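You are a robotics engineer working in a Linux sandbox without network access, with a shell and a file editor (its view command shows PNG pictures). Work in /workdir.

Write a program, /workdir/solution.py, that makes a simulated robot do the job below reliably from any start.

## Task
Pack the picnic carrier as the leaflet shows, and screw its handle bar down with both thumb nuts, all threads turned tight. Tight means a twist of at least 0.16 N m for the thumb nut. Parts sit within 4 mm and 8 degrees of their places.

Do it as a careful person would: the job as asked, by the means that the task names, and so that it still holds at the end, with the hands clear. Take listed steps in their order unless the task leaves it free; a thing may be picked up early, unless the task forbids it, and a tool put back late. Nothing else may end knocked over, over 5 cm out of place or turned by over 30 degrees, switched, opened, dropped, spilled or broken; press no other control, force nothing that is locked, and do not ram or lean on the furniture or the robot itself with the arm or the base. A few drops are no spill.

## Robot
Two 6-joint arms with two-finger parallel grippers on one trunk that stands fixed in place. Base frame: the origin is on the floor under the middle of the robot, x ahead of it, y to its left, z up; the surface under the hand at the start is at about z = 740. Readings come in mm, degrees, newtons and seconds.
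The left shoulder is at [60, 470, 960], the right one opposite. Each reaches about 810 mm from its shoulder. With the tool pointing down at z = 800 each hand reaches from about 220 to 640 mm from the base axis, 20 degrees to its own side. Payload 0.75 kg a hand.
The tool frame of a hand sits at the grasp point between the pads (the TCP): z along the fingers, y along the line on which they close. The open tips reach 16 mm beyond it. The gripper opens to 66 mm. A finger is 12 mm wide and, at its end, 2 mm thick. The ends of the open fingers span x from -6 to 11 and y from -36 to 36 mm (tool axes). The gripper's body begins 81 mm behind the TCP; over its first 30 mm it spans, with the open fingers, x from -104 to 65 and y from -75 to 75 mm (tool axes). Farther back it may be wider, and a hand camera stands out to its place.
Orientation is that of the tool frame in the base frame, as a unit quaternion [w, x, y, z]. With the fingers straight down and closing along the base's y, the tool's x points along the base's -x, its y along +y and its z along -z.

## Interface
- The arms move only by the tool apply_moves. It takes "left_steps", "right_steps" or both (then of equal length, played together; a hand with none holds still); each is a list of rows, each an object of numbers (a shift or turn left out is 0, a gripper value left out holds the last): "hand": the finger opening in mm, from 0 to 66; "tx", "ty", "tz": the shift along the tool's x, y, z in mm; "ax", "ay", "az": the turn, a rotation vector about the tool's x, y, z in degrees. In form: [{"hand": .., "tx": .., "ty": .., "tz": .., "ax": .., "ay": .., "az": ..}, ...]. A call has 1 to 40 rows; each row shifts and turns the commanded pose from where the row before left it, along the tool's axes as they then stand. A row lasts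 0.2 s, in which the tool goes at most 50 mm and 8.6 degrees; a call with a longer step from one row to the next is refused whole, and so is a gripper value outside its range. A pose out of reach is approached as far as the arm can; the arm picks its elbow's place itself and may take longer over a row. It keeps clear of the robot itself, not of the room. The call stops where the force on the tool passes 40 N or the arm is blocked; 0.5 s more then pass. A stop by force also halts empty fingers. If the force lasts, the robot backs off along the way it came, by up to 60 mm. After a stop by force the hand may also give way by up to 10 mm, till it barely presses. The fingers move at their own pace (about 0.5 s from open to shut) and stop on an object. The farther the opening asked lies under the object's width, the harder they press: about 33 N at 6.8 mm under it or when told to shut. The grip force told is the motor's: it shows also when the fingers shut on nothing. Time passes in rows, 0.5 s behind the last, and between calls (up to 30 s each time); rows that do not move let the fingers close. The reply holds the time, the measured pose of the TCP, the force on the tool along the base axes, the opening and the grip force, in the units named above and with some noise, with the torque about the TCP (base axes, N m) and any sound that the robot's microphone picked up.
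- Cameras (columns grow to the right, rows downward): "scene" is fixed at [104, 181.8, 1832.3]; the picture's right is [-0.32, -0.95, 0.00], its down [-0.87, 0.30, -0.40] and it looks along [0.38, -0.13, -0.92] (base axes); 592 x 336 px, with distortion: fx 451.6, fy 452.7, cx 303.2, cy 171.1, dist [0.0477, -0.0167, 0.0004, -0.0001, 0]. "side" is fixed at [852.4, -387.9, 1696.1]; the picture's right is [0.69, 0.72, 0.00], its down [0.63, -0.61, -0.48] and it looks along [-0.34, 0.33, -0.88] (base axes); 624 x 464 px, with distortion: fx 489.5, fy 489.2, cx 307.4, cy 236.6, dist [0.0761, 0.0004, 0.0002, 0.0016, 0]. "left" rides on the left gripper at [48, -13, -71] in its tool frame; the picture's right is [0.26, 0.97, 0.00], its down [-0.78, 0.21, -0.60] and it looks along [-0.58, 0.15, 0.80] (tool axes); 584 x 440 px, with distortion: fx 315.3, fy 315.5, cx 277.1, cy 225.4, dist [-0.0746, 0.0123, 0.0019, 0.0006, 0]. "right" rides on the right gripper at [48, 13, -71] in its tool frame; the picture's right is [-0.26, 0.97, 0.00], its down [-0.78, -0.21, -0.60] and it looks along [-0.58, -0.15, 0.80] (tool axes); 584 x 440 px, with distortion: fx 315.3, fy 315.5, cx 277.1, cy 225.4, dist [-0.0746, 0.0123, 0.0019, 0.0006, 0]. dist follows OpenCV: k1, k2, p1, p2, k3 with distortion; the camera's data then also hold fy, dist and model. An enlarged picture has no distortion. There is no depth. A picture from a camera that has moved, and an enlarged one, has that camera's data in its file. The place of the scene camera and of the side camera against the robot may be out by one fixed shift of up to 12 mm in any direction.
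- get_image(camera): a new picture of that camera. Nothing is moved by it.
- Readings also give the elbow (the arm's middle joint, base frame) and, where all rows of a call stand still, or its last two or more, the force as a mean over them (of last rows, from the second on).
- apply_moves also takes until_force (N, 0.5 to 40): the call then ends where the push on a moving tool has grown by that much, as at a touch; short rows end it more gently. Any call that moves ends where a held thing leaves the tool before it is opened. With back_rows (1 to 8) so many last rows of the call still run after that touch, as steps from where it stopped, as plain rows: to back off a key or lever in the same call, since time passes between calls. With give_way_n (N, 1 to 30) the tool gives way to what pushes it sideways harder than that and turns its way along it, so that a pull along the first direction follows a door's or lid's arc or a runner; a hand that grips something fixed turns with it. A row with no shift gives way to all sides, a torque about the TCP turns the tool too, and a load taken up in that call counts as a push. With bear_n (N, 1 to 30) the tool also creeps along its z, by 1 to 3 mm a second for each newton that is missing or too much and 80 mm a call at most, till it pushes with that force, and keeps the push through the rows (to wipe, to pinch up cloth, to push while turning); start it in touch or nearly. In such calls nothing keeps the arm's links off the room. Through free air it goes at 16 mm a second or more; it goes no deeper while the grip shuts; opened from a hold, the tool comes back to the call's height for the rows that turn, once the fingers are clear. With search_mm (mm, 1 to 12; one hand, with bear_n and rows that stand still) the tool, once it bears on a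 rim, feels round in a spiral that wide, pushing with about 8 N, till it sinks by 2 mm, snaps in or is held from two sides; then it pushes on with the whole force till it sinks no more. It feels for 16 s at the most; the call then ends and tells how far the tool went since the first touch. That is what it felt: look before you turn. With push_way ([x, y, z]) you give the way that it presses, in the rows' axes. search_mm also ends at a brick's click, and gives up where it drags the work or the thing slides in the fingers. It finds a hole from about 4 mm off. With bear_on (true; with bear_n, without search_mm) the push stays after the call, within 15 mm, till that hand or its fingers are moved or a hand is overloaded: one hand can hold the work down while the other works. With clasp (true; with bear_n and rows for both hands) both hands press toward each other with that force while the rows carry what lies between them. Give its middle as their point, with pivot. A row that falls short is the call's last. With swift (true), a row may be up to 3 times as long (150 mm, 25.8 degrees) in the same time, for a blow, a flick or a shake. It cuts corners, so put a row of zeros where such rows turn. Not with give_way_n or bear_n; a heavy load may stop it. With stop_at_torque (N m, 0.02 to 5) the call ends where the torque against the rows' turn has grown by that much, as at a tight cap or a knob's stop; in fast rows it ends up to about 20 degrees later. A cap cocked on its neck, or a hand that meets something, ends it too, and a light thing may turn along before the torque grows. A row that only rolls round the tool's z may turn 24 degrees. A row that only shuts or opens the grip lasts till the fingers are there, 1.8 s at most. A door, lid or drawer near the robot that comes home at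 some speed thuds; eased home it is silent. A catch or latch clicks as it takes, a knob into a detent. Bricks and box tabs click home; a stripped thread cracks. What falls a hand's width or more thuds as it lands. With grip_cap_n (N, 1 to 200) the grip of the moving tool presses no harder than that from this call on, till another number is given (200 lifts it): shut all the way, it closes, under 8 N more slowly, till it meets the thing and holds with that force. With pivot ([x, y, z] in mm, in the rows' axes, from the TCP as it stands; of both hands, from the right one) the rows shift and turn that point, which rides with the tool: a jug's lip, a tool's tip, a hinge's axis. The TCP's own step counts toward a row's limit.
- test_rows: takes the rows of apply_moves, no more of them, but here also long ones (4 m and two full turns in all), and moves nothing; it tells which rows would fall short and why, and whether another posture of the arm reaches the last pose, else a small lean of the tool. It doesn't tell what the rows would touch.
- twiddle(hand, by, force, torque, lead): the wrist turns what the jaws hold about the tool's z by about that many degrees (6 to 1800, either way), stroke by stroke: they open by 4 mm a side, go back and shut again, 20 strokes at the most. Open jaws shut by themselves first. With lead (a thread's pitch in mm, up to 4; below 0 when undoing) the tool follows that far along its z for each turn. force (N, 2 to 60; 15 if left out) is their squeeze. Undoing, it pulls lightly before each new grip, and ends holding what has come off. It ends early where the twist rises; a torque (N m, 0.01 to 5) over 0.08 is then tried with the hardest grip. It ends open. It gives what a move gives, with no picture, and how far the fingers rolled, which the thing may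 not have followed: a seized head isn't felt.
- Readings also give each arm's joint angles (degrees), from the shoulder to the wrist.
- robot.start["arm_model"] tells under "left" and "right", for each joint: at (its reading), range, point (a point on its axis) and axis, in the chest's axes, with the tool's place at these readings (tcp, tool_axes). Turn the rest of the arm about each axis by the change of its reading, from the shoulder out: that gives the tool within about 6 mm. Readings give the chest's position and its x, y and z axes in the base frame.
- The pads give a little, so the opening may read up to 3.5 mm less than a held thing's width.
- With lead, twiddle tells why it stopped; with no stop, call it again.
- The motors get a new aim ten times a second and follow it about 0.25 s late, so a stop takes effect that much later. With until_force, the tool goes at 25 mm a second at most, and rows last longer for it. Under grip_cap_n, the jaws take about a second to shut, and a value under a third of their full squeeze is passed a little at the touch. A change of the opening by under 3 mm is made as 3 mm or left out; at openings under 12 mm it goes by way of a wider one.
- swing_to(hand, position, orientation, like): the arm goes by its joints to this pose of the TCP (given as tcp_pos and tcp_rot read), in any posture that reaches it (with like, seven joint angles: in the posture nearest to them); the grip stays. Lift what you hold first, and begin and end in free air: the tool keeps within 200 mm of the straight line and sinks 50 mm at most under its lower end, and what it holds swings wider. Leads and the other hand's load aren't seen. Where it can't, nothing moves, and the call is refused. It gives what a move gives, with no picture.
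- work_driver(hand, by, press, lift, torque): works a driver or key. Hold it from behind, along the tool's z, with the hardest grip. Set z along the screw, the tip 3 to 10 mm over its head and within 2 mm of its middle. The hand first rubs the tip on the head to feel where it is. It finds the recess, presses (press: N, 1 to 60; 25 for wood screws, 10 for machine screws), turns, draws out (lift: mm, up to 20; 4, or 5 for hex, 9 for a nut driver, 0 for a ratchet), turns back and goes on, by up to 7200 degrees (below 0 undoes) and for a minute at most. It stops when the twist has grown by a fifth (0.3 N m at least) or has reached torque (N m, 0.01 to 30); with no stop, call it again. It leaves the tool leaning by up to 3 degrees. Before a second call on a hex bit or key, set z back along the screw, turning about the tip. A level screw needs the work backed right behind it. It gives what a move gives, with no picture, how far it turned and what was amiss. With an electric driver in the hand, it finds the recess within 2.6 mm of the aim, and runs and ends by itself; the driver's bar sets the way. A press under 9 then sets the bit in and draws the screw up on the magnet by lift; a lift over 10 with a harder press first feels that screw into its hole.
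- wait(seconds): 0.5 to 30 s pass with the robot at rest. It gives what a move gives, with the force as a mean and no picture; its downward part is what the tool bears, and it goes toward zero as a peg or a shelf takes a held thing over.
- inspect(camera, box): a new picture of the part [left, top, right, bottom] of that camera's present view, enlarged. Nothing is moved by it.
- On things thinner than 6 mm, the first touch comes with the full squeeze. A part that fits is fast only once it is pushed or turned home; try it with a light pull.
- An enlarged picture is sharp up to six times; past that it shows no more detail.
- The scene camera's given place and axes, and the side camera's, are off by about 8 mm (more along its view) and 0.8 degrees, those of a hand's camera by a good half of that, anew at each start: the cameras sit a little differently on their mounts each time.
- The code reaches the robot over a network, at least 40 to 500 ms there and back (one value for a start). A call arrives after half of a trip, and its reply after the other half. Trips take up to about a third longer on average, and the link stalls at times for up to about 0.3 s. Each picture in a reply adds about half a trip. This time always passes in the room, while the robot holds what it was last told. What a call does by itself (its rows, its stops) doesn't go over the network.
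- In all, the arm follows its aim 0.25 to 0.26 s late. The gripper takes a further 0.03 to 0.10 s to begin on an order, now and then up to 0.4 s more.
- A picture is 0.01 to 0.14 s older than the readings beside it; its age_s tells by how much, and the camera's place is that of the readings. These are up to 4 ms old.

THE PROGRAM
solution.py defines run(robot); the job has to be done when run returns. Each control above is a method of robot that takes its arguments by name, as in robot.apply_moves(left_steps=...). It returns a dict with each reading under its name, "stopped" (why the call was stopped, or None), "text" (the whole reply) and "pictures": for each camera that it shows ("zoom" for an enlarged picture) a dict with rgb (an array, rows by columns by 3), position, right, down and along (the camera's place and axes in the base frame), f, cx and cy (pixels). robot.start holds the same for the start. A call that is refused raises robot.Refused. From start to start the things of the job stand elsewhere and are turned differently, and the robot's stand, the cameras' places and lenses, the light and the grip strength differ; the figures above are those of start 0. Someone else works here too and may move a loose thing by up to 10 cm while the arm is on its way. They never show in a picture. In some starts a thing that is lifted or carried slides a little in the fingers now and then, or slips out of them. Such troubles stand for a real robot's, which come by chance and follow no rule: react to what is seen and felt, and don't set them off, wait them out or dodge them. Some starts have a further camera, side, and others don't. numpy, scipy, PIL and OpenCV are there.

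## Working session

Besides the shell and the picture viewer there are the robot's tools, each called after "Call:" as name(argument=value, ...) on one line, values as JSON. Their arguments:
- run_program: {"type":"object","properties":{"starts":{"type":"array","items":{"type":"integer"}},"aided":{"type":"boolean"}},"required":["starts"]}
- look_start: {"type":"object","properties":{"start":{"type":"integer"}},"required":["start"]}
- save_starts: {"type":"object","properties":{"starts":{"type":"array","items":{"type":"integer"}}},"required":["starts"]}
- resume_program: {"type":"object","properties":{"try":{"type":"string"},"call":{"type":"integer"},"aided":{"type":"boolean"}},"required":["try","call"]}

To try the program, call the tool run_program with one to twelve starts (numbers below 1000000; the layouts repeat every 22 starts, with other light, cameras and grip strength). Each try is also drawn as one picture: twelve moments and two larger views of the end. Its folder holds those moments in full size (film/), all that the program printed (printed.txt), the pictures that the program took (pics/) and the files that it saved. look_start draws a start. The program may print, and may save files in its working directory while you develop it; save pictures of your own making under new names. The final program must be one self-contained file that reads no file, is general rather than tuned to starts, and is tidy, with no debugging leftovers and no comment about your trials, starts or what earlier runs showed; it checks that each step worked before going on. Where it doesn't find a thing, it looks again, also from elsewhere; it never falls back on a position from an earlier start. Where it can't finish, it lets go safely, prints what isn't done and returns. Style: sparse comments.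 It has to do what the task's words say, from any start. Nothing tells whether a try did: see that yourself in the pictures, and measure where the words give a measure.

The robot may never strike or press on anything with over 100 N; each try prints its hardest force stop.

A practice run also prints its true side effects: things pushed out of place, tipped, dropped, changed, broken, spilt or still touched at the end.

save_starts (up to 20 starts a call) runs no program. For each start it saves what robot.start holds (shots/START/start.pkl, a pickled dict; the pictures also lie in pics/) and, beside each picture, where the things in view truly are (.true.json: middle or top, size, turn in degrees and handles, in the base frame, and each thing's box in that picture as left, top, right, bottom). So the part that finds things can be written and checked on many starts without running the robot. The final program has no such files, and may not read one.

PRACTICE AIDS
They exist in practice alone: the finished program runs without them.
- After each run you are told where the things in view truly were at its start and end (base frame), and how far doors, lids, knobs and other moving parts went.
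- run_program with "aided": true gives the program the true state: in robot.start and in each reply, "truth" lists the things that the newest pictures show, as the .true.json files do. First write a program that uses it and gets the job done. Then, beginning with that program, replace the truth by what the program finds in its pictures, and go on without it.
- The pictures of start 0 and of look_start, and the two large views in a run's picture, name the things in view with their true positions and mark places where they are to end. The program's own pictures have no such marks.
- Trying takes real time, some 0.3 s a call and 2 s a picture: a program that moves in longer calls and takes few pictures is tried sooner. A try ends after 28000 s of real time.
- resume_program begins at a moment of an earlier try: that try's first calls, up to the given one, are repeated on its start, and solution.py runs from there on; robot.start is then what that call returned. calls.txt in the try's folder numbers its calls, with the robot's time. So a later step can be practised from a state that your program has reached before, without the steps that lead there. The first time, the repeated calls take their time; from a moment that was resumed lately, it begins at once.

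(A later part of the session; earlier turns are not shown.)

```bash
cd /workdir && cat src/c_vision.py src/c_wfinder.py src/z_main.py dev/main.py
```

```text
class View:
    """A picture, its lens, its camera's pose T and the bodies (shape, pose, margin) known to stand in it."""

    def __init__(self, picture, T=None, bodies=()):
        u, _, v = np.linalg.svd(np.c_[picture['right'], picture['down'], picture['along']])
        self.told = pose(picture['position'], u @ v)
        self.T, self.bodies = self.told if T is None else T, list(bodies)
        self.rgb = picture['rgb'].astype(np.float32)
        self.size = np.array(self.rgb.shape[1::-1])
        self.f = np.array([picture['f'], picture.get('fy', picture['f'])])
        self.middle, self.lens = np.array([picture['cx'], picture['cy']]), picture.get('dist', np.zeros(5))

    def pixels(self, P):
        Q = put(inv(self.T), P)
        x, y = (Q[..., k] / np.maximum(Q[..., 2], 1.0) for k in (0, 1))
        k1, k2, p1, p2 = self.lens[:4]
        r = np.minimum(x * x + y * y, 2.5)
        k = 1 + k1 * r + k2 * r * r
        bent = np.stack([x * k + 2 * p1 * x * y + p2 * (r + 2 * x * x), y * k + p1 * (r + 2 * y * y) + 2 * p2 * x * y], -1)
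        return self.middle + self.f * bent

    def inside(self, uv, border=3):
        return ((uv > border) & (uv < self.size - 1 - border)).all(-1)

    def box_round(self, P):
        """A part of the picture, in its own proportions, that holds the points."""
        uv = self.pixels(P)
        size = self.size * np.clip((np.ptp(uv, axis=0) / self.size).max(), 1 / 6, 1)
        corner = np.clip((uv.min(0) + uv.max(0) - size) / 2, 0, self.size - size)
        return np.r_[corner, corner + size]

    def colours(self, uv):
        uv = np.float32(uv)
        return cv2.remap(self.rgb, uv[..., 0], uv[..., 1], cv2.INTER_LINEAR, borderMode=cv2.BORDER_REPLICATE)

    def unhidden(self, P, bodies):
        eye, clear = self.T[:3, 3], np.ones(len(P), bool)
        D, far = unit(eye - P), norm(eye - P, axis=1)
        for shape, T, margin in bodies:
            if clear.any():
                clear[clear] = shape.hit(put(inv(T), (P + 0.3 * D)[clear]), D[clear] @ T[:3, :3], margin) > far[clear]
        return clear

    def outline(self, shape, T, spacing=4.0):
        """Points and directions, in the shape's axes, of the edges that would show."""
        eye = put(inv(T), self.T[:3, 3])
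        P, D, rim = shape.edges(eye, max(0.8, spacing * norm(eye) / self.f[0]))
        keep = self.inside(self.pixels(put(T, P)))
        keep[keep] = self.unhidden(put(T, P[keep]), [(shape, T, -0.15)] + self.bodies)
        return P[keep], D[keep], rim[keep]

    def across(self, T, P, D):
        uv = self.pixels(put(T, P))
        along = unit(self.pixels(put(T, P + 0.05 * D)) - uv)
        return uv, np.c_[-along[:, 1], along[:, 0]]

    def slopes(self, uv, n, reach):
        """The colour's rate of change on lines across the edges, every half pixel."""
        s, along = np.arange(-reach, reach + 0.01, 0.5), np.c_[n[:, 1], -n[:, 0]]
        line = sum(self.colours((uv + k * along)[:, None] + s[:, None] * n[:, None]) for k in (-1.5, 0, 1.5)) / 3
        return s, 2 * norm(gaussian_filter1d(line, 1.4, axis=1, order=1), axis=2)

    def nearest_edges(self, uv, n, reach):
        s, g = self.slopes(uv, n, reach + 2)
        mid = g[:, 1:-1]
        merit = np.where((mid > g[:, 2:]) & (mid >= g[:, :-2]), mid / (mid + 10), 0) * np.exp(-1.28 * (s[1:-1] / reach) ** 2)
        i, k = np.arange(len(g)), merit.argmax(1)
        a, b, c = g[i, k], g[i, k + 1], g[i, k + 2]
        return s[k + 1] + 0.25 * (a - c) / np.minimum(a - 2 * b + c, -1e-6), np.where(merit[i, k] > 0, b * b / (b * b + 64), 0)

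    def rates(self, T, P, uv, n):
        """How the edges move across themselves as T is nudged."""
        W = put(T, P)
        moves = list(np.eye(3)) + [np.cross(axis, W - T[:3, 3]) * np.pi / 180 for axis in np.eye(3)]
        return np.array([((self.pixels(W + 1e-3 * d) - uv) * n).sum(1) * 1e3 for d in moves]).T


def photograph(robot, camera, box=None):
    if box is None:
        return View(robot.get_image(camera=camera)['pictures'][camera])
    return View(robot.inspect(camera=camera, box=[int(b) for b in box])['pictures']['zoom'])


WIDE = (16, 12, 8, 6, 4, 3, 2, 2, 2)


class Fit:
    """A pose found by laying a shape's edges on those of one or more pictures."""

    def __init__(self, sights, T, doubt, prior=None, reaches=(8, 6, 4, 3, 2, 2)):
        prior = T if prior is None else prior
        trust = np.diag(1 / np.square(doubt)) if np.ndim(doubt) == 1 else np.linalg.inv(doubt)
        self.T, self.score, self.count, self.information, self.spread = T, 0.0, 0, np.zeros((6, 6)), np.full(6, 99.0)
        for k, reach in enumerate(reaches):
            if k % 3 == 0:
                edges = [(view, *view.outline(shape, T)[:2]) for view, shape in sights]
                edges = [e for e in edges if len(e[1])]
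            if sum(len(e[1]) for e in edges) < 10:
                return
            found = []
            for view, P, D in edges:
                uv, n = view.across(T, P, D)
                found.append(np.c_[view.rates(T, P, uv, n), np.transpose(view.nearest_edges(uv, n, reach))])
            found = np.vstack(found)
            J, miss, strength, x = found[:, :6], found[:, 6], found[:, 7], np.zeros(6)
            for _ in range(4):
                w = 0.2 * strength / (1 + ((miss - J @ x) / (reach / 4)) ** 2) ** 2
                self.information = J.T @ (J * w[:, None])
                x = np.linalg.solve(self.information + trust, J.T @ (w * miss) - trust @ offset(T, prior))
            T = nudged(T, x)
        self.T, self.count = T, len(miss)
        self.score = float(np.mean(strength * np.exp(-((miss - J @ x) ** 2))))
        self.spread = np.sqrt(np.diag(np.linalg.inv(self.information + trust)))


def slide(view, shape, T, radius, axes, count=1):
    """The best shifts of T within the radius (mm) in the plane of two axes."""
    P, D, _ = view.outline(shape, T, 6)
    if len(P) < 10:
        return []
    uv, n = view.across(T, P, D)
    rate = view.rates(T, P, uv, n)[:, :3] @ np.transpose(axes)
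    step = max(1.5 / np.percentile(norm(rate, axis=1), 90), radius / 40)
    s = np.arange(-(radius // step), radius // step + 1) * step
    grid = np.stack(np.meshgrid(s, s), -1)
    moved = rate @ grid.reshape(-1, 2).T
    where, g = view.slopes(uv, n, np.ceil(np.abs(moved).max()) + 1)
    g = gaussian_filter1d(g / (g + 10), 2, axis=1)
    merit = np.take_along_axis(g, np.round(2 * (moved - where[0])).astype(int), 1).mean(0).reshape(grid.shape[:2])
    merit *= 1 - 0.1 * (norm(grid, axis=2) / radius) ** 2
    peaks = np.argwhere(merit == maximum_filter(merit, 5))
    peaks = sorted(peaks, key=lambda p: -merit[p[0], p[1]])[:count]
    return [(merit[i, j], shifted(T, grid[i, j] @ axes)) for i, j in peaks]


def locate(view, shape, T, radius, doubt, yaws=(0,), axes=(X, Y), tries=2):
    """The best fit near T."""
    starts = [s for yaw in yaws for s in slide(view, shape, nudged(T, np.r_[0, 0, 0, Z * yaw]), radius, np.array(axes), tries)]
    starts = [s[1] for s in sorted(starts, key=lambda s: -s[0])[:tries]] or [T]
    return max((Fit([(view, shape)], start, doubt) for start in starts), key=lambda fit: fit.score)


def mosaic(wide, views):
    """Enlarged parts of a wide view as one view, exposed alike."""
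    whole, f = copy.copy(views[0]), views[0].f[0]
    whole.middle = np.max([view.middle * f / view.f for view in views], 0)
    whole.size = (whole.middle + np.max([(view.size - view.middle) * f / view.f for view in views], 0)).astype(int) - 1
    whole.rgb = np.zeros((*whole.size[::-1], 3), np.float32)
    for view in views:
        k, uv = f / view.f[0], np.mgrid[0.1:0.9:20j, 0.1:0.9:20j].T * view.size
        rays = put(wide.T, 1e3 * np.dstack([(uv - view.middle) / view.f, np.ones((20, 20))]))
        gain = np.float32(np.median((wide.colours(wide.pixels(rays)) + 1) / (view.colours(uv) + 1), (0, 1)))
        cv2.warpAffine(view.rgb * gain, np.c_[k * np.eye(2), whole.middle - k * view.middle], tuple(whole.size), whole.rgb,
                       borderMode=cv2.BORDER_TRANSPARENT)
    return whole


def grid(low, high, step):
    """Points on the table."""
    return np.mgrid[low[0]:high[0]:step, low[1]:high[1]:step, TABLE:TABLE + 1].reshape(3, -1).T


def tones(rgb):
    L = np.log(rgb + 8)
    return np.stack([L.mean(-1), L[..., 0] - L[..., 1], L[..., 2] - L[..., 1]], -1)


def sample(image, uv, outside):
    u, v = np.moveaxis(np.round(uv).astype(int), -1, 0)
    inside = (u >= 0) & (u < image.shape[1]) & (v >= 0) & (v < image.shape[0])
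    return np.where(inside, image[v * inside, u * inside], outside)


class Finder:
    """Looks for things in a view by their colours and edges."""

    def __init__(self, view):
        self.view, self.maps = view, {}
        P = grid(*DESK, 10)
        P = P[view.inside(view.pixels(P))]
        u, v = view.pixels(P[view.unhidden(P, view.bodies)]).astype(int).T
        seen = tones(view.rgb[v, u])
        self.wood = np.median(np.vstack([WOOD] * 5 + [seen[(np.abs(seen - WOOD) < [0.7, 0.15, 0.2]).all(1)]]), 0)

    def likeness(self, colour, rgb):
        seen = tones(rgb) - np.float32(self.wood)
        return np.max([weight * np.exp(-0.25 * (((seen - middle) / spread) ** 2).sum(-1))
                       for weight, (middle, spread) in zip((1, 0.7, 0.7), np.float32(COLOURS[colour]))], 0)

    def paint(self, thing, T):
        """How well the colours agree with the thing standing at T."""
        agree = []
        for colour, P in thing.marks.items():
            P = put(T, P)
            P = P[self.view.inside(self.view.pixels(P))]
            P = P[self.view.unhidden(P, self.view.bodies)]
            if len(P):
                agree.append(self.likeness(colour, self.view.colours(self.view.pixels(P)[None])[0]).mean())
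        return np.mean(agree) if agree else 0.0

    def map(self, key, slack):
        """Where a colour, or an edge across one of six directions, shows within slack pixels."""
        if (key, slack) not in self.maps:
            rgb = cv2.GaussianBlur(self.view.rgb, None, 0.9)
            if key in COLOURS:
                merit = self.likeness(key, rgb)
            else:
                gy, gx = np.gradient(rgb, axis=(0, 1))
                c, s = np.float32([np.cos(key * np.pi / 6), np.sin(key * np.pi / 6)])
                merit = np.maximum(norm(c * gx + s * gy, axis=2) - norm(c * gy - s * gx, axis=2), 0)
                merit /= merit + 6
            self.maps[key, slack] = cv2.GaussianBlur(cv2.dilate(merit, np.ones((2 * slack + 1,) * 2)), None, 0.3 + slack / 2)
        return self.maps[key, slack]

    def candidates(self, thing, stance, low, high, yaws=None, ground=None):
        """Rough poses in this stance, each with its likeness, on the table or at the heights that ground tells."""
        if yaws is None and abs(stance[2, 2]) > 0.5:
            yaws = np.arange(0, thing.shape.period or 1, 6 if thing.shape.period == 90 else 4)
        view, radius = self.view, max(thing.radius, stance[0, 2] * thing.height / 2)
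        step = np.clip(radius / 12, 2.5, 9)
        spots = grid(low, high, step)
        if ground:
            spots[:, 2] = ground(spots)
        spots = spots[view.inside(view.pixels(spots), -0.1 * view.size[0])]
        if not len(spots):
            return []
        slack = int(round(0.6 * step * view.f[0] / np.median(norm(spots - view.T[:3, 3], axis=1))))
        found = []
        for yaw in range(0, 360, 10) if yaws is None else yaws:
            T = level((0, 0, 0), yaw) @ stance
            paint = np.mean([sample(self.map(colour, slack), view.pixels(spots[:, None] + put(T, P)), 0.4).mean(1)
                             for colour, P in thing.marks.items()], 0)
            found.append(np.c_[spots, np.full(len(spots), yaw), paint][paint > 0.45])
        found = np.vstack(found)
        found = found[found[:, 4] > 0.7 * found[:, 4].max(initial=0)]
        cells = np.unique(np.c_[found[:, :2] // 90, found[:, 3]], axis=0, return_inverse=True)[1].ravel()
        for cell in range(cells.max(initial=-1) + 1):
            rows = found[cells == cell]
            middle = rows[:, :3].mean(0)
            T = level(middle, rows[0, 3]) @ stance
            P, D, _ = thing.shape.edges(put(inv(T), view.T[:3, 3]), max(radius / 8, 4))
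            keep = view.unhidden(put(T, P), [(thing.shape, T, -0.15)])
            n = view.across(T, P[keep], D[keep])[1]
            ways = np.round(np.arctan2(n[:, 1], n[:, 0]) * 6 / np.pi).astype(int) % 6
            uv = view.pixels(rows[:, None, :3] + put(T, P[keep]) - middle)
            found[cells == cell, 4] *= sum(sample(self.map(k, slack), uv[:, ways == k], 0.3).sum(1) for k in range(6)) / max(len(n), 1)
        best = []
        while len(found) and len(best) < 6:
            row = found[found[:, 4].argmax()]
            best.append((row[4], level(row[:3], row[3]) @ stance))
            found = found[(norm(found[:, :2] - row[:2], axis=1) > radius / 2) | (np.abs(wrap(found[:, 3] - row[3])) > 30)]
        return best

    def rate(self, thing, fit, expected=False):
        """Give the fit its merit. Where the thing is expected, its edges count even in poor light."""
        bare = copy.copy(self.view)
        bare.bodies, bare.size = [], bare.size * 10
        fit.shown = fit.count / max(len(bare.outline(thing.shape, fit.T)[0]), 1)
        fit.merit = fit.score * max(self.paint(thing, fit.T), 0.5 * expected) * min(fit.shown / 0.6, 1)
        return fit

    def fits(self, thing, starts, doubt):
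        fits = [self.rate(thing, Fit([(self.view, thing.shape)], T, doubt, None, WIDE)) for _, T in starts]
        return sorted(fits, key=lambda fit: -fit.merit)

    def find(self, thing, low, high, doubt, yaws=None, allowed=lambda T: True):
        """The best fit of the thing resting on the table, or None."""
        starts = [start for S in stances(thing.kind)[:3 if thing.shaken else 1] for start in self.candidates(thing, S, low, high, yaws)]
        return next((fit for fit in self.fits(thing, starts, doubt) if fit.merit > 0.2 and allowed(fit.T)), None)

    def adrift(self, thing, low, high, ground):
        """Fits of the thing lying anyhow, on others or leaning on them, the best first."""
        starts = []
        for S in stances(thing.kind):
            ways = range(0, 360, 60) if abs(S[2, 2]) > 0.5 else (90, 270)
            middle = pose(Z * thing.height / 2)
            S = shifted(S, -put(S, middle[:3, 3]) * [1, 1, 0])
            leans = [S] + [S @ middle @ pose(R=turn(22 * spin(2, float(way)) @ X)) @ inv(middle) for way in ways]
            starts += sorted((start for lean in leans for start in self.candidates(thing, lean, low, high, None, ground)),
                             key=lambda start: -start[0])[:16]
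        return self.fits(thing, starts, ADRIFT)


def consensus(finders, thing, start):
    """The merit and the pose of a fit in several views at once. Each view is allowed its own small error."""
    T = Fit([(finder.view, thing.shape) for finder in finders], start, ADRIFT, None, WIDE).T
    fits = [finder.rate(thing, Fit([(finder.view, thing.shape)], T, np.full(6, 0.5), None, WIDE[4:])) for finder in finders]
    consensus.fits = fits #D
    return sum(fit.merit for fit in fits) / max(sum(min(fit.shown / 0.6, 1) for fit in fits), 2), T


def run(robot):
    job = Job(robot)
    try:
        job.work()
    except Exception as trouble:
        print(f'Gave up: {trouble}. Not done: {", ".join(job.todo) or "taking the hands away"}.')
        job.withdraw()
    else:
        print('The carrier is packed and both nuts are tight.')


import pickle, time, traceback, base64, zlib
np.set_printoptions(precision=2, suppress=True, linewidth=200)
RESUMED = False
OUT = functools.lru_cache(None)(lambda: open('trace.txt', 'w'))
LOG, NSHOT, T0 = [], [0], time.time()
class Rec:
    def __init__(s, robot): s.r = robot; s.start = robot.start; s.Refused = robot.Refused; LOG.append(('start', {}, robot.start))
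    def __getattr__(s, name):
        def f(**k):
            r = getattr(s.r, name)(**k); LOG.append((name, k, r)); return r
        return f
def overlay(view, items, k=1):
    im = cv2.resize(view.rgb[..., ::-1].clip(0, 255).astype(np.uint8), None, fx=k, fy=k, interpolation=cv2.INTER_CUBIC)
    for n, (shape, T) in enumerate(items):
        for u in view.pixels(put(T, view.outline(shape, T)[0])):
            cv2.circle(im, tuple(((u + .5) * k * 16 - 8).astype(int)), 8, [(255, 255, 0), (255, 0, 255), (0, 255, 0)][n % 3], -1, cv2.LINE_AA, 4)
    return im
def trace(*a, show=None, view=None, items=(), quiet=False):
    n = len(LOG) - 1 + BASE_CALL
    print(n, *[f'{x:.2f}' if isinstance(x, (float, np.floating)) else x for x in a], file=OUT(), flush=True)
    if show: keep(n, show, view, items); NSHOT[0] += 1; cv2.imwrite(f'o{n:04d}_{NSHOT[0] % 10}{show}.jpg', overlay(view, items), [1, 88])
SHOTS, JOB = [], []
def name_of(shape):
    if isinstance(shape, Group): return [(name_of(s), T) for s, T in shape.members]
    return next((k for k, v in SHAPES.items() if v is shape), None) or ('hand' if shape.solids is HAND else 'forearm' if shape.solids[0] is FOREARM else float(2 * (shape.solids[0].corners[:, 1].min() + 0.1)))
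def keep(n, show, view, items):
    d = {k: v for k, v in view.__dict__.items() if k not in ('rgb', 'bodies')}
    d['jpg'] = cv2.imencode('.jpg', view.rgb.clip(0, 255).astype(np.uint8), [1, 96, cv2.IMWRITE_JPEG_SAMPLING_FACTOR, cv2.IMWRITE_JPEG_SAMPLING_FACTOR_444])[1]
    SHOTS.append(dict(n=n, show=show, view=d, bodies=[(name_of(s), T, m) for s, T, m in view.bodies], items=[(name_of(s), T) for s, T in items],
                      things=[(t.name, t.T, t.seat, t.held, t.lost) for t in JOB[0].things()]))
def state_of(job):
    return dict(arms=[{k: v for k, v in a.__dict__.items() if k not in ('robot', 'both', 'load')} for a in job.arms],
        things=[{k: v for k, v in t.__dict__.items() if k in ('T', 'seat', 'lost', 'not_at', 'tight', 'shaken')} for t in [job.frame, job.leaflet] + job.parts],
        cams={k: v.T for k, v in job.cameras.items()}, todo=job.todo, desk=job.desk, x=job.calibration.x, places=job.calibration.places,
        mounts=[job.calibration.mounts[a] for a in job.arms], sights=[(job.arms.index(s[0]), *s[1:]) for s in job.calibration.sights],
        pics={k: {**p, 'rgb': p['rgb'].shape} for k, p in job.robot.start['pictures'].items()}, call=len(LOG) - 1 + BASE_CALL,
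        start={k: job.robot.start[k] for k in ('arm_model', 'chest position')})
def checkpoint(job, tag):
    print('=====', len(LOG) - 1 + BASE_CALL, tag, f'real {time.time() - T0:.0f}', file=OUT(), flush=True)
    pickle.dump(state_of(job), open(f'cp{len(LOG) - 1 + BASE_CALL:04d}.pkl', 'wb'))
def restore(robot, st):
    last = dict(robot.start)
    robot.start = {**last, **st['start'], 'pictures': {k: {**p, 'rgb': np.zeros(p['rgb'], np.uint8)} for k, p in st['pics'].items()}}
    for a in st['arms']:
        s = a['side']
        for k, v in ((s + '_tcp_rot', [1, 0, 0, 0]), (s + '_tcp_pos', [0, 0, 0]), (s + '_finger_gap', 0), (s + '_wrist_torque', [0, 0, 0]), (s + '_joint angles', [])): robot.start.setdefault(k, v)
    job = Job(robot)
    for a, d in zip(job.arms, st['arms']): a.__dict__.update(d)
    for t, d in zip([job.frame, job.leaflet] + job.parts, st['things']): t.__dict__.update(d)
    for k, T in st['cams'].items(): job.cameras[k].T = T
    job.desk = st.get('desk', DESK)
    c = job.calibration; job.todo, c.x, c.places, c.mounts = st['todo'], st['x'], st['places'], dict(zip(job.arms, st['mounts']))
    c.sights = [(job.arms[s[0]], *s[1:]) for s in st['sights']]
    return job
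BASE_CALL = 0
def resume(self):
    if len(self.calibration.places) < 2 and not self.packed():
        self.place_frame()
    for name, seats in STEPS:
        for nut in [p for p in self.packed() if name == p.kind == 'nut' and not hasattr(p, 'tight')]:
            self.persist(self.tighten, nut); nut.tight = True; self.todo.remove(name)
        self.do_step(name, [s for s in seats if not any(p.name == name and norm(p.seat[:2, 3] - s[:2]) < 10 for p in self.packed())])
    self.park_both()
def run(robot):
    global RESUMED, BASE_CALL
    robot = Rec(robot)
    try:
        if 'STATE' in globals():
            st = pickle.loads(zlib.decompress(base64.b64decode(STATE))); job = restore(robot, st); RESUMED = True; BASE_CALL = st['call']
        else: job = Job(robot)
        JOB.append(job); (resume if RESUMED else Job.work)(job); print('FINISHED', f'real {time.time() - T0:.0f}')
    except Exception as e: traceback.print_exc(file=OUT()); OUT().flush(); print(repr(e)); job.withdraw()
    finally:
        for n, k, r in LOG:
            for p in r.get('pictures', {}).values(): p['rgb'] = p['rgb'].shape
        pickle.dump(LOG, open('log.pkl', 'wb')); pickle.dump(SHOTS, open('shots.pkl', 'wb'))
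        print('END', job.todo)
```

```bash
cd /workdir && cat src/d_arm.py src/e_calib.py
```

```text
def spin(axis, a):
    """Rotation matrices about a coordinate axis for an array of angles."""
    c, s = np.cos(np.radians(a)), np.sin(np.radians(a))
    R = np.zeros(np.shape(a) + (3, 3))
    i, j = (axis + 1) % 3, (axis + 2) % 3
    R[..., axis, axis], R[..., i, i], R[..., j, j], R[..., j, i], R[..., i, j] = 1, c, c, s, -s
    return R


class Chain:
    """Kinematics of one arm: bearing, shoulder, elbow, forearm roll, wrist pitch, tool roll."""
    LOW = np.array([-170, -88, 22, -100, 4, -160.0])
    HIGH = np.array([170, 78, 160, 100, 123, 160.0])

    def __init__(self, model, chest):
        p = np.array(model['point'], float)
        self.shoulder = p[1] + np.round(chest)
        self.upper, self.fore, self.hand = norm(p[3] - p[1]), norm(p[5] - p[3]), norm(model['tcp'] - p[5])

    def reaches(self, q):
        return ((q >= self.LOW) & (q <= self.HIGH)).all(-1)

    def links(self, q):
        """The poses of the forearm, at the elbow, and of the tool."""
        base = spin(2, q[..., 0])
        F, T = np.zeros((2,) + q.shape[:-1] + (4, 4)) + np.eye(4)
        F[..., :3, :3] = base @ spin(1, q[..., 1] + q[..., 2])
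        F[..., :3, 3] = self.shoulder + self.upper * (base @ spin(1, q[..., 1]))[..., 2]
        T[..., :3, :3] = F[..., :3, :3] @ spin(2, q[..., 3]) @ spin(1, q[..., 4]) @ spin(2, q[..., 5])
        T[..., :3, 3] = F[..., :3, 3] + self.fore * F[..., :3, 2] + self.hand * T[..., :3, 2]
        return F, T

    def fk(self, q):
        return self.links(q)[1]

    def ik(self, T):
        d = T[..., :3, 3] - self.hand * T[..., :3, 2] - self.shoulder
        a, b, c = self.upper, self.fore, norm(d, axis=-1)
        bearing = np.degrees(np.arctan2(d[..., 1], d[..., 0]))
        bend = np.arccos(np.clip((c * c - a * a - b * b) / (2 * a * b), -1, 0.96))
        lean = np.degrees(np.arccos(d[..., 2] / c) - np.arctan2(b * np.sin(bend), a + b * np.cos(bend)))
        bend = np.degrees(bend)
        R = np.swapaxes(spin(2, bearing) @ spin(1, lean + bend), -1, -2) @ T[..., :3, :3]
        wrist = np.degrees([np.arctan2(R[..., 1, 2], R[..., 0, 2]), np.arccos(np.clip(R[..., 2, 2], -1, 1)),
                            np.arctan2(R[..., 2, 1], -R[..., 2, 0])])
        return np.stack([bearing, lean, bend, *wrist], -1)

    def sag(self, q):
        F, T = self.links(q)
        e, w, t = (np.hypot(*(p - self.shoulder)[:2]) for p in (F[:3, 3], put(F, Z * self.fore), T[:3, 3]))
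        e *= np.sign(q[1])
        return np.array([0, 1.42e-3 * 0.85 * (e + w + 0.47 * t), 1.67e-3 * (0.85 * w + 0.4 * t - 1.25 * e), 0, 0, 0])


class Trouble(Exception):
    """The job can't go on."""


    """The step in hand has to be planned anew."""


def between(A, B, s):
    return nudged(A, s * offset(B, A))


class Arm(Chain):
    """One arm. Poses are true ones: the joints' zero errors, sag and slack are made up for here."""
    SLACK = np.array([0.28, 0.68, 0.35, 0.05, 0.05, 0.35])

    def __init__(self, robot, side):
        start = robot.start
        super().__init__(start['arm_model'][side], start['chest position'])
        self.robot, self.side, self.both = robot, side, [self]
        self.base, self.zero, self.bias, self.lean = np.eye(4), np.zeros(6), np.zeros(6), np.zeros(6)
        self.note(start)
        self.told_eye = inv(self.read) @ View(start['pictures'][side]).told
        self.eye, self.levers = self.told_eye, np.zeros((0, 7))
        self.aim, self.load, self.parked = None, None, False

    def note(self, reply):
        w, x, y, z = reply[self.side + '_tcp_rot']
        self.read = pose(reply[self.side + '_tcp_pos'], Rotation.from_quat([x, y, z, w]).as_matrix())
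        self.gap, self.twist = reply[self.side + '_finger_gap'], -self.read[:3, 2] @ reply[self.side + '_wrist_torque']
        self.angles = reply[self.side + '_joint angles']

    def call(self, control, **arguments):
        reply = control(**arguments)
        for arm in self.both:
            arm.note(reply)
        if self.load:
            self.load.T = self.T @ self.load.held
        if reply['stopped']: trace('STOP', self.side, reply['stopped'][:110]) #D
        return reply

    def tool(self, q):
        return self.base @ self.fk(q + self.zero)

    def joints(self, T):
        return self.ik(inv(self.base) @ T) - self.zero

    @property
    def q(self):
        return self.ik(self.read)

    @property
    def T(self):
        return self.tool(self.q)

    def look(self, box=None):
        """The camera's told place is the newest reading, once its lever and its fixed shift against the TCP's are taken off."""
        view = photograph(self.robot, self.side, box)
        place, R = view.told[:3, 3], view.told[:3, :3] @ self.told_eye[:3, :3].T
        self.levers = np.vstack([self.levers, np.c_[R, np.eye(3), place - self.read[:3, 3]]])
        apart = self.levers[-3:, :6] @ np.linalg.lstsq(self.levers[:, :6], self.levers[:, 6], rcond=None)[0]
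        self.read = pose(place - apart, R)
        view.joints, view.gap = self.q, self.gap
        return self.hang(view)

    def hang(self, view):
        """Give a view of this hand's camera its pose, by the present calibration."""
        view.tool = self.tool(view.joints)
        view.T, view.bodies = view.tool @ self.eye, [(finger_shape(view.gap), view.tool, 1.0)]
        return view

    def command(self, q):
        return self.fk(q - self.sag(q) + self.bias + self.lean * self.SLACK)

    def sync(self):
        """Set the robot's own aim, which no reading tells, to where the arm stands. Only in free air."""
        self.lean = np.zeros(6)
        for _ in range(5):
            self.aim = self.command(np.clip(self.q, self.LOW, self.HIGH))
            x, y, z, w = Rotation.from_matrix(self.aim[:3, :3]).as_quat().tolist()
            try:
                return self.call(self.robot.swing_to, hand=self.side, position=self.aim[:3, 3].tolist(),
                                 orientation=[w, x, y, z], like=list(self.angles))
            except self.robot.Refused:
                row = dict(zip(('tx', 'ty', 'tz'), (20 * self.read[2, :3]).tolist()))
                self.call(self.robot.apply_moves, **{self.side + '_steps': [row]})
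        raise Trouble(f'the {self.side} arm is stuck')

    def send(self, rows, gap=None, **options):
        """Run the rows. False if a torque limit stopped them; any other stop, or a lost load, is a mishap."""
        if gap is not None:
            rows[0]['hand'] = float(gap)
        self.parked = False
        for k in range(0, len(rows), 40):
            reply, load = self.call(self.robot.apply_moves, **{self.side + '_steps': rows[k:k + 40]}, **options), self.load
            if reply['stopped']:
                self.lean = np.zeros(6)
                self.aim = self.command(self.q)
            if load and self.gap < 0.45 * load.grip.width:
                self.load = None
                load.lose()
                raise Again(f'the {load.name} slipped from the hand')
            if reply['stopped'] and 'stop_at_torque' in options:
                return False
            if reply['stopped'] or 'out of reach' in reply['text']:
                if not reply['stopped']: trace('REACH', reply['text'][reply['text'].index('out of reach'):][:150], self.q) #D
                raise Again(f'the {self.side} arm did not get where it was sent')
        return True

    def play(self, aims, gap=None, **options):
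        rows = []
        for aim in aims:
            step = offset(aim, self.aim)
            parts, start = int(max(norm(step[:3]) / 48, norm(step[3:]) / 8.3)) + 1, self.aim
            for k in range(1, parts + 1):
                D, self.aim = inv(self.aim) @ between(start, aim, k / parts), between(start, aim, k / parts)
                rows.append(dict(zip(('tx', 'ty', 'tz', 'ax', 'ay', 'az'), np.r_[D[:3, 3], turn_of(D[:3, :3])].tolist())))
        return self.send(rows, gap, **options)

    def roll(self, angle, step=23.0, **options):
        count = int(np.ceil(abs(angle) / step)) or 1
        self.aim, self.lean[5] = self.aim @ pose(R=turn(Z * angle)), np.sign(angle)
        return self.send([{'az': float(angle) / count} for _ in range(count)], **options)

    def follow(self, path, gap=None, learn=True, **options):
        """Run through joint positions, one a row."""
        aims, last = [], self.q
        path = np.clip(path, self.LOW - 3, self.HIGH + 3)
        for q in path:
            moving = np.abs(q - last) > 0.04
            self.lean, last = np.where(moving, np.sign(q - last), self.lean), np.where(moving, q, last)
            aims.append(self.command(q))
        self.play(aims, gap, **options)
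        if learn:
            self.bias = np.clip(self.bias + 0.5 * np.clip(path[-1] - self.q, -0.7, 0.7), -0.8, 0.8)

    def line(self, T, speed=100.0, start=None):
        """Joint positions along a straight line, with gentle ends."""
        start = self.T if start is None else start
        step = offset(T, start)
        n = int(np.ceil(7.5 * max(norm(step[:3]), 3 * norm(step[3:]), 0.01) / speed))
        s = np.arange(1, n + 1) / n
        return self.joints(np.array([nudged(start, step * k * k * (3 - 2 * k)) for k in s]))

    def move(self, T, speed=100.0, **options):
        self.follow(self.line(T, speed), **options)

    def settle(self, T, within=0.6, point=(0, 0, 0), tries=7):
        """Correct until a point of the tool is where the pose T would have it, asking less with each try."""
        for k in range(tries):
            miss, ease = put(T, point) - put(self.T, point), 1 + 0.2 * k
            if norm(miss * [1, 1, 0.5]) < within * ease and norm(offset(T, self.T)[3:]) < 0.6 * ease:
                break
            self.follow([self.joints(T)])

    def fingers(self, gap, **options):
        self.play([self.aim] * 2, gap, **options)


MOUNT_DOUBT = np.array([4, 4, 4, 0.45, 0.45, 0.45])
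ARM_DOUBT = np.array([1.5, 1.5, 1.5, 3, 3, 3, 2, 2, 1, 0.3, 0.3, 0.1])


def looking(arm, eyes, target, spot=(0, -0.3, 1)):
    """Tool poses whose camera stands at one of the eyes and has the target at spot, a direction in the picture's axes."""
    rolls = spin(2, np.arange(0, 360, 20.0)) @ spin(1, 180.0)
    eyes, R = np.repeat(eyes, len(rolls), 0), np.tile(rolls, (len(eyes), 1, 1))
    have, want = R @ unit(arm.eye[:3, :3] @ spot), unit(target - eyes)
    T = np.tile(np.eye(4), (len(R), 1, 1))
    T[:, :3, :3] = turn(unit(np.cross(have, want)) * np.degrees(np.arccos((have * want).sum(1, keepdims=True).clip(-1, 1)))) @ R
    T[:, :3, 3] = eyes - T[:, :3, :3] @ arm.eye[:3, 3]
    return T


def vantages(arm, target):
    """Joint positions, high over everything, from which the hand's camera has the target in view."""
    eyes = np.array([(x, target[1] + y, z) for x in range(250, 560, 75) for y in range(-300, 301, 75) for z in (1070, 1130)])
    T = looking(arm, eyes[norm(eyes - target, axis=1) < 430], target)
    q = arm.joints(T)
    return q[arm.reaches(q) & (q[:, 2] > 30) & (np.abs(q[:, 3]) < 45) & (np.abs(q[:, 5]) < 145) & (T[:, 2, 2] < -0.8)
             & (T[:, 2, 3] > 985) & (T[:, 0, 3] < 560)]


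def telling_views(arm, F, count):
    """The vantages over the frame at F that tell most about the arm's errors."""
    postures, gains = vantages(arm, put(F, 30 * Z)), []
    for q in postures:
        T, steps = arm.fk(q), 1e-3 * np.eye(6)
        M = inv(T) @ F
        mounts = np.array([T @ nudged(np.eye(4), step) @ M for step in steps])
        J = np.c_[1e3 * offset(arm.fk(q + steps) @ M, F).T, 1e3 * offset(mounts, F).T, np.eye(6)[:, [0, 1, 5]]]
        gains.append(J.T @ np.diag(1 / np.square([0.6, 0.6, 0.8, 0.15, 0.15, 0.15])) @ J)
    known, chosen = np.diag(1 / np.r_[ARM_DOUBT[:6], [0.6] * 3, [0.4] * 3, 50, 50, 20] ** 2), []
    for _ in range(min(count, len(postures))):
        k = np.linalg.slogdet(known + np.array(gains))[1].argmax()
        known += gains[k]
        chosen.append(postures[k])
    return sorted(chosen, key=lambda q: q[5])


def find_mount(arm, views):
    """Where the camera sits on the hand, from the fingers' outlines. Returns the fit."""
    sights = []
    for view in views:
        alone = copy.copy(view)
        alone.T, alone.bodies = arm.told_eye, []
        sights.append((alone, Tips(view.gap)))
    right, down, along = arm.told_eye[:3, :3].T
    starts = [start for view, shape in sights[:3] for depth in (-6, 0, 6)
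              for start in slide(view, shape, pose(along * depth), 13, np.array([right, down]))]
    fits = [Fit(sights, start, MOUNT_DOUBT, np.eye(4), (16, 12, 8, 5, 3, 2, 2))
            for _, start in sorted(starts, key=lambda s: -s[0])[:3]]
    return max(fits, key=lambda fit: fit.score)


class Calibration:
    """Joint zeros and camera mounts that make all sightings of things on the table agree."""

    def __init__(self, arms):
        self.arms, self.sights, self.places = arms, [], {}
        self.mounts = {arm: (np.eye(4), np.diag(1 / MOUNT_DOUBT ** 2)) for arm in arms}
        self.x = np.zeros((len(arms), 18))

    def set_mount(self, arm, fit):
        floor = np.diag(np.square([0.2, 0.2, 0.2, 0.05, 0.05, 0.05]))
        self.mounts[arm] = fit.T, np.linalg.inv(np.linalg.inv(fit.information + np.diag(1 / MOUNT_DOUBT ** 2)) + floor)
        self.apply()

    def add(self, arm, view, fit, key):
        floor = np.diag(np.square([0.5, 0.5, 0.5, 0.12, 0.12, 0.12]))
        weight = np.linalg.inv(np.linalg.inv(fit.information + 1e-3 * np.eye(6)) + floor)
        self.sights.append((arm, view.joints, inv(view.T) @ fit.T, weight, key))
        self.places.setdefault(key, level((*fit.T[:2, 3], TABLE), yaw_of(fit.T)))

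    def errors(self, arm, x):
        """Joint zeros, the arm's foot and the camera's mount."""
        return (x[:6].copy(), nudged(pose(arm.shoulder), x[6:12]) @ pose(-arm.shoulder),
                inv(nudged(self.mounts[arm][0], x[12:])) @ arm.told_eye)

    def apply(self):
        for arm, x in zip(self.arms, self.x):
            arm.zero, arm.base, arm.eye = self.errors(arm, x)

    def solve(self):
        keys, n = list(self.places), self.x.size
        for _ in range(3):
            H, g = np.eye(n + 3 * len(keys)) * 1e-6, np.zeros(n + 3 * len(keys))
            for i, (arm, x) in enumerate(zip(self.arms, self.x)):
                own = slice(18 * i, 18 * i + 18)
                H[own, own] = block_diag(np.diag(1 / ARM_DOUBT ** 2), self.mounts[arm][1])
                g[own] = -H[own, own] @ x
                zeros, bases, eyes = map(np.array, zip(*(self.errors(arm, x + d) for d in 1e-3 * np.eye(19, 18, -1))))
                for _, q, seen, weight, key in (s for s in self.sights if s[0] is arm):
                    miss = offset(bases @ arm.fk(q + zeros) @ eyes @ seen, self.places[key])
                    J = np.c_[(miss[1:] - miss[0]).T * 1e3, -np.eye(6)[:, [0, 1, 5]]]
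                    weight = weight / (1 + miss[0] @ weight @ miss[0] / 25)
                    at = np.r_[np.arange(18) + 18 * i, np.arange(3) + n + 3 * keys.index(key)]
                    H[np.ix_(at, at)] += J.T @ weight @ J
                    g[at] -= J.T @ weight @ miss[0]
            step = np.linalg.solve(H, g)
            self.x += step[:n].reshape(self.x.shape)
            for key, (dx, dy, da) in zip(keys, step[n:].reshape(-1, 3)):
                self.places[key] = nudged(self.places[key], np.array([dx, dy, 0, 0, 0, da]))
        self.apply()
```

```bash
cd /workdir && ls runs | tail -12 && awk '/tighten/{f=1} f' runs/040_start27/trace.txt | cut -c1-170 | head -110
```

```text
039_start30
039_start31
039_start32
039_start33
040_start26
040_start27
040_start29
040_start33
040_start34
040_start35
040_start36
040_start37
===== 879 tighten real 1682
882   carrier 0.64 129 [ 0.76  0.06  0.31 -0.04 -0.03  0.2 ]
887   grip [-0.1   0.35  0.04] 25.80 up 6.83
889   stroke 0.18 25.80 144.02
892   carrier 0.44 117 [-0.92  0.38 -0.43 -0.04 -0.03 -0.3 ]
897   grip [ 0.25  1.66 -2.97] 25.80 up 6.03
899   stroke 0.17 25.80 145.02
902   carrier 0.39 117 [-0.27 -0.18  0.68  0.04  0.02  0.19]
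907   grip [ 0.12 -1.01 -0.28] 25.20 up 5.22
909   stroke 0.11 25.50 143.91
912   carrier 0.42 118 [ 0.42  0.2  -0.56 -0.06  0.01  0.3 ]
917   grip [ 0.21  1.68 -2.18] 25.80 up 4.42
919   stroke 0.22 25.80 143.81
922   carrier 0.23 122 [ 0.09  0.27  0.43  0.04 -0.01  0.15]
927   grip [0.65 1.12 0.47] 25.80 up 3.61
929   stroke 0.19 25.80 144.81
932   carrier 0.23 116 [0.61 0.23 0.34 0.02 0.02 0.21]
936   grip [0.5  0.26 0.2 ] 25.20 up 2.81
938   stroke 0.14 25.20 144.03
941   carrier 0.07 164 [ 0.36  0.17 -0.36 -0.01 -0.01 -0.1 ]
942   carrier 0.07 164 [ 0.44  0.04 -0.53 -0.02 -0.02 -0.08]
942 AGAIN the carrier is not where it was
943 REACH out of reach, approached as far as the arm can: row 1 (row 1: the arm can't take that pose from this posture; short by 0.0 mm and 3.0 degrees)
right_t [ -55.23   30.82   75.2    -2.17   75.93 -144.99]
943 AGAIN the left arm did not get where it was sent
958 searched
960   carrier 0.51 121 [ 0.84  1.41  0.19 -0.04  0.01 -0.05]
963   grip [-0.29 -0.36  0.83] 25.50 up 2.00
965 STOP left stopped in row 20 (left hand): the torque grew by the amount asked; the commanded pose is now the measured one
965   met -0.27 25.50 282.22
969   carrier 0.43 353 [-0.5   0.52 -0.3   0.05 -0.03 -0.2 ]
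972   grip [ 0.21  0.26 -0.07] 26.10 up 1.22
983   twists 0.15 [0.   0.12 0.09 0.08 0.09 0.04 0.07 0.18 0.2  0.28 0.3 ] 26.10 25.20
===== 988 nut real 1829
988 fetch nut 1.20 0 [ 375.97 -108.67]
991 spot nut 0.38 0.40 [   0.15   -0.19    0.     -0.     -0.   -105.  ] 1.00
993   near nut 0.33 0.38 1.00 138 [ 0.38 -0.37  0.06  0.01  0.02  0.  ]
999 took nut right tilt 0.00 gap 26.40 [-0.64  0.72 -0.12 -0.15  0.07 -0.45] q [58. 41. 99. -2. 40. 89.]
1000 DROP nut 10 27 [ 318.25 -113.06  905.89]
1001   TRUTH [('thumb nut', [310.0, -117.0, 762.0], 0)]
1001 AGAIN the nut was dropped
1013 register scene 0.54 [-0.28 -1.77 -0.82 -0.14  0.17  0.26]
1013 search nut None None None
1013   leads [(0.59, [311.0, -118.0, 752.0], 0)]
1022   study nut 0.26 [ 311.11 -117.57  754.37] 0.57
1022   study nut 0.26 [ 311.11 -117.57  754.37] 0.57
1022   study nut 0.26 [ 311.11 -117.57  754.37] 0.57
1022 searched
1022 put right nut 0.57 6.35 0 20.00
1025 spot nut 0.42 0.44 [ 0.24 -0.61 -0.07 -0.01  0.02 -0.  ] 1.00
1029   near nut 0.37 0.43 1.00 116 [ 0.3  -0.16  0.03  0.01 -0.    0.  ]
1035 took nut right tilt 20.00 gap 26.40 [ 0.16  1.36 -0.94 -0.16 -0.11 -0.43] q [ 51.  38. 105.  23.  20. 135.]
1037   held 0.43 134 [-0.31 -0.11 -0.83  0.01 -0.12  0.  ] gap 26.40
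1039   down [-0.67 -1.3  -0.12 -0.29  0.3   0.08]
1044 spot nut 0.35 0.39 [  -0.66   -1.67    0.     -0.     -0.   -120.01] 1.00
1044 fetch nut 1.20 0 [ 375.97 -108.67]
1046 spot nut 0.33 0.39 [-0.23  0.24 -0.    0.    0.   -0.  ] 1.00
1049   near nut 0.36 0.43 1.00 136 [-0.05 -0.2   0.11  0.    0.   -0.  ]
1053 took nut right tilt 0.00 gap 26.10 [-0.82 -0.05  1.63  0.27 -0.05 -0.07] q [ 52.  35. 111.  -1.  34.  97.]
1056   held 0.48 141 [-0.72 -0.04  1.61 -0.03 -0.02  0.  ] gap 26.10
1056   carrier 0.49 647 [-0.41  0.28 -0.07 -0.    0.11  0.04]
1058   held 0.48 141 [-0.7  -0.04  1.59 -0.04  0.03  0.  ] gap 26.10
1058   carrier 0.48 606 [ 0.27  0.02  0.08  0.05 -0.07  0.1 ]
1059   aligned [-0.06 -0.09 11.31]
1061   held 0.46 140 [-0.78 -0.12  1.4  -0.07 -0.07  0.01] gap 25.80
1061   carrier 0.49 222 [ 0.39 -0.68 -0.01 -0.01 -0.08 -0.01]
1061   turned [-0.25 -0.44  5.29] 0.15
1066   carrier 0.46 195 [-0.33  0.02  0.14 -0.01 -0.01  0.26]
1066 RESULT nut 0.32 0.52 [ -0.61  -0.07   6.27  -0.01  -0.1  116.91]
===== 1066 tighten real 1934
1069   carrier 0.46 652 [-0.17  0.27 -0.    0.09  0.04 -0.09]
1074   grip [0.82 0.39 1.45] 25.80 up 6.27
1076   stroke 0.16 25.50 143.56
1079   carrier 0.41 618 [-0.18 -0.03  0.05 -0.15  0.   -0.03]
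1084   grip [0.15 0.04 0.97] 26.10 up 5.46
1086   stroke 0.15 26.10 144.80
1089   carrier 0.40 624 [ 0.37 -0.08 -0.13 -0.   -0.05 -0.01]
1093   grip [ 0.49  0.19 -0.2 ] 25.50 up 4.65
1095   stroke 0.16 25.20 145.13
1098   carrier 0.40 664 [ 0.15  0.26  0.05  0.04  0.01 -0.08]
1103   grip [-0.95 -0.43 -1.57] 25.80 up 3.85
1105   stroke 0.12 25.50 144.83
1108   carrier 0.42 638 [-0.39 -0.6   0.58  0.    0.05  0.12]
1111   grip [-0.57  0.46  0.48] 26.10 up 3.04
1113   stroke 0.14 25.80 144.45
1116   carrier 0.42 630 [ 0.33  0.26 -0.57 -0.04 -0.05 -0.16]
1121   grip [-0.4  -0.97  1.1 ] 25.50 up 2.24
1123   stroke 0.15 25.50 144.59
1126   carrier 0.43 618 [-0.11 -0.51  0.01  0.04  0.01 -0.06]
1131   grip [ 0.6  -0.14  0.95] 25.80 up 1.43
1133 STOP right stopped in row 16 (right hand): the torque grew by the amount asked; the commanded pose is now the measured on
1133   met -0.37 25.50 210.49
1137   carrier 0.54 694 [-0.02 -0.15  0.05 -0.03  0.13 -0.26]
1141   grip [ 0.01 -0.67  0.87] 25.50 up 0.85
1147   twists 0.15 [0.   0.01 0.2  0.24 0.31 0.29] 25.50 25.50
```

```bash
cd /workdir && cat dev/ed.py dev/rep.sh dev/acc.py dev/slips.py dev/drop3.py dev/n1.py; ls dev; du -sh runs; df -h /workdir | tail -1
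```

```text
def sub(p,a,b,n=1):
    p='/workdir/'+p; s=open(p).read(); assert s.count(a)==n,(p,a,s.count(a)); open(p,'w').write(s.replace(a,b))
def cut(p,a,z,b):
    """replace from the start of a up to (not including) z"""
    p='/workdir/'+p; s=open(p).read(); assert s.count(a)==1,(p,a,s.count(a)); i=s.index(a); j=s.index(z,i+1) if z else len(s); open(p,'w').write(s[:i]+b+s[j:])
#!/bin/sh
# usage: rep.sh 038
for r in /workdir/runs/$1*; do echo "#### $(basename $r)"; awk '/DROP|slipped from/{f=1} /RESULT|=====|fetch|clear/{f=0} f||/AGAIN|Trouble|Error|STOP/' $r/trace.txt | grep -v "searched\|register\|carrier\|  held\|aligned\|wiggled\|bottom\|centred\|  near\|  down\|File\|\^\^\|^    \|calib\|took\|was dropped\|leads\| search \| spot \|DROP" | uniq | sed 's/np.float32//;s/\(\.[0-9][0-9]\)[0-9]*/\1/g' | cut -c1-${2:-150}; done
exec(open('/workdir/dev/off.py').read())
import re
def final(run):
    L=pickle.load(open(run+'/log.pkl','rb'))
    seen={}
    for n,k,r in L[::-1]:
        t=r.get('truth')
        if t and len(t)>=14: return t
    return None
for run in sorted(sum([glob.glob(f'/workdir/runs/{a}*') for a in sys.argv[1:]],[])):
    t=final(run)
    if not t: print(run,'no truth'); continue
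    fr=t[0]; bar=next(x for x in t if x['name']=='handle bar'); nuts=[x for x in t if x['name']=='thumb nut']
    F=truth_pose(fr)
    d=np.array(nuts[0]['centre'][:2])-nuts[1]['centre'][:2]
    if abs(norm(d)-2*POST)<3:
        y=np.degrees(np.arctan2(d[1],d[0])); y=fr['yaw']+wrap(y-fr['yaw'],180)
        c=(np.array(nuts[0]['centre'][:2])+nuts[1]['centre'][:2]+fr['centre'][:2])/3
        F=level((*c,TABLE),y)
    cps=sorted(glob.glob(run+'/cp*.pkl')); st=pickle.load(open(cps[-1],'rb'))
    names=['frame','leaflet']+[n for n,s in STEPS for _ in s]
    print('==',os.path.basename(run))
    for x in t[1:]:
        name=NAME.get(x['name'],x['name']); p=put(inv(F),x['centre'])
        if name in ('nut','leaflet'): continue
        seat=min(dict(STEPS)[name],key=lambda s:norm(p[:2]-s[:2]))
        est=[d['seat'] for n,d in zip(names,st['things']) if n==name and d['seat'] is not None and norm(d['seat'][:2,3]-seat[:2])<10]
        e=est[0][:2,3]-seat[:2] if est else np.zeros(2)
        print(f"{name:11s} true {p[0]-seat[0]:5.1f} {p[1]-seat[1]:5.1f} |{norm(p[:2]-seat[:2]):4.1f}| yaw {wrap(x['yaw']-yaw_of(F),90) if name.split()[-1] in('tier','lid','divider','bar') else 0:5.1f} tilt {x['tilt']} z {x['centre'][2]}   est {e[0]:5.1f} {e[1]:5.1f}")
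import glob,pickle,numpy as np,os,re
np.set_printoptions(precision=0,suppress=True,linewidth=200)
for run in sorted(glob.glob('/workdir/runs/0[23]*')):
    if not os.path.exists(run+'/trace.txt') or not os.path.exists(run+'/log.pkl'): continue
    lines=open(run+'/trace.txt').read().split('\n'); L=None; took=None
    for l in lines:
        if ' took ' in l: took=l
        if 'slipped from' in l and 'AGAIN' in l and took:
            L=L or pickle.load(open(run+'/log.pkl','rb')); a=int(took.split()[0]); b=int(l.split()[0])
            if b>=len(L): continue
            s='left' if ' left ' in took else 'right'
            try: d=np.array(L[b][2][s+'_tcp_pos'])-L[a][2][s+'_tcp_pos']
            except KeyError: continue
            nm=l.split('the ')[1].split(' slipped')[0]
            after=[t for n in range(b,min(b+14,len(L))) for t in L[n][2].get('truth',[]) if t['tilt']>2]
            print(os.path.basename(run),nm,'calls',b-a,'dt %.1f'%(L[b][2]['time']-L[a][2]['time']),d,[x for x in L[b][2]['text'].split('\n') if 'sound' in x or 'heard' in x],[(t['name'],t['tilt']) for t in after[-1:]])

RNG = []
DROPS = collections.Counter()
_go = Cell.go
def go(self, arm, q, gap=None, speed=200.0, margin=18.0):
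    if not RNG: RNG.append(np.random.default_rng(int(abs(self.robot.start['left_tcp_pos'][0]) * 10) + SEED))
    load = arm.load
    if load and load is not self.frame and DROPS[load] < 1 and norm((arm.tool(q) - arm.T)[:2, 3]) > 60 and RNG[0].random() < PDROP.get(load.kind, PDROP[None]):
        path = timed(arm, route(arm, q, self.points(load), arm.gap, margin), speed)
        k = int(RNG[0].integers(3, min(len(path), 38))); DROPS[load] += 1
        send, arm.load = arm.send, None
        def cut(rows, gap=None, **o):
            rows[max(len(rows) - 3, 0)]['hand'] = float(min(arm.gap + 10, 66)); return send(rows, None, **o)
        arm.send = cut
        try: arm.follow(path[:k + 1], learn=False)
        finally: del arm.send
        load.T = arm.T @ load.held; load.lose()
        trace('DROP', load.name, k, len(path), load.T[:3, 3])
        r = self.robot.get_image(camera='scene')
        trace('  TRUTH', [(t['name'], t['centre'], t['tilt']) for t in r.get('truth', []) if t['tilt'] > 1 or norm(np.array(t['centre'][:2]) - load.T[:2, 3]) < 130 and load.kind in t['name']])
        raise Again(f'the {load.name} was dropped')
    return _go(self, arm, q, gap, speed, margin)
Cell.go = go
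SEED, PDROP = 0, {None: 0.35, 'bar': 0.8, 'lid': 0.5, 'divider': 0.5}
exec(open('/workdir/dev/off.py').read())
def load(run,k=-1):
    st=pickle.load(open(sorted(glob.glob(f'/workdir/runs/{run}/cp*.pkl'))[k],'rb'))
    class R: start={}
    job=restore(R(),st); JOB[:]=[job]; return job
def trace(*a,**k): print('   ',*[f'{x:.2f}' if isinstance(x,(float,np.floating)) else x for x in a])
if __name__=='__main__':
    job=load('039_start26'); cup=[p for p in job.parts if p.name=='cup' and p.seat is None][0]; print(cup.T[:3,3], job.frame.T[:2,3], yaw_of(job.frame.T))
    for nm,pts in (('now',job.points(cup)),('none',TRUNK),('leaflet',np.vstack([TRUNK,job.leaflet.crown])),('carrier',np.vstack([TRUNK,put(job.frame.T,carrier_before('cup'))])),('station',np.vstack([TRUNK,put(level((360,-40,740),150),carrier_before('cup'))]))):
        print(nm,Reach(job.arms,'cup',cup.T,pts).taking_costs())
    j0=load('039_start26',0); c0=[p for p in j0.parts if p.name=='cup' and p.T[0,3]>550][0]; print(c0.T[:3,3]); print(Reach(j0.arms,'cup',c0.T,j0.points(c0)).taking_costs())
    print(Reach(j0.arms,'cup',c0.T,np.vstack([j0.points(c0,j0.frame),put(level((360,-40,740),150),carrier_before('cup'))])).taking_costs())
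a_geom.py
acc.py
b1.py
b2.py
bundle.py
c1.py
c2.py
c3.py
c4.py
car.py
car2.py
col.py
crop.py
drop.py
drop2.py
drop3.py
dry.py
dry2.py
ed.py
f0.py
f1.py
f2.py
fs.py
g1.py
g2.py
h2.py
h3.py
h4.py
h5.py
hl.py
hs.py
j1.py
k1.py
k2.py
k3.py
k4.py
k5.py
k6.py
labx.py
lg.py
m1.py
m2.py
main.py
mkstate.py
mv.py
n1.py
n2.py
n3.py
n4.py
n5.py
n6.py
n7.py
n8.py
off.py
p1.py
p2.py
rec.py
rect.py
rep.sh
sim.py
slips.py
sp.py
st.py
st016.pkl
state.py
t1.py
t2.py
tc.py
tg.py
tn.py
tools.py
tv.py
tw.py
tx.py
ty.py
tz.py
x1.py
x2.py
x3.py
x4.py
xlib.py
y1.py
y2.py
y3.py
y4.py
y5.py
y6.py
y7.py
y8.py
y9.py
z1.py
6.8G	runs
/dev/vda        252G  9.0G   73G  12% /
```

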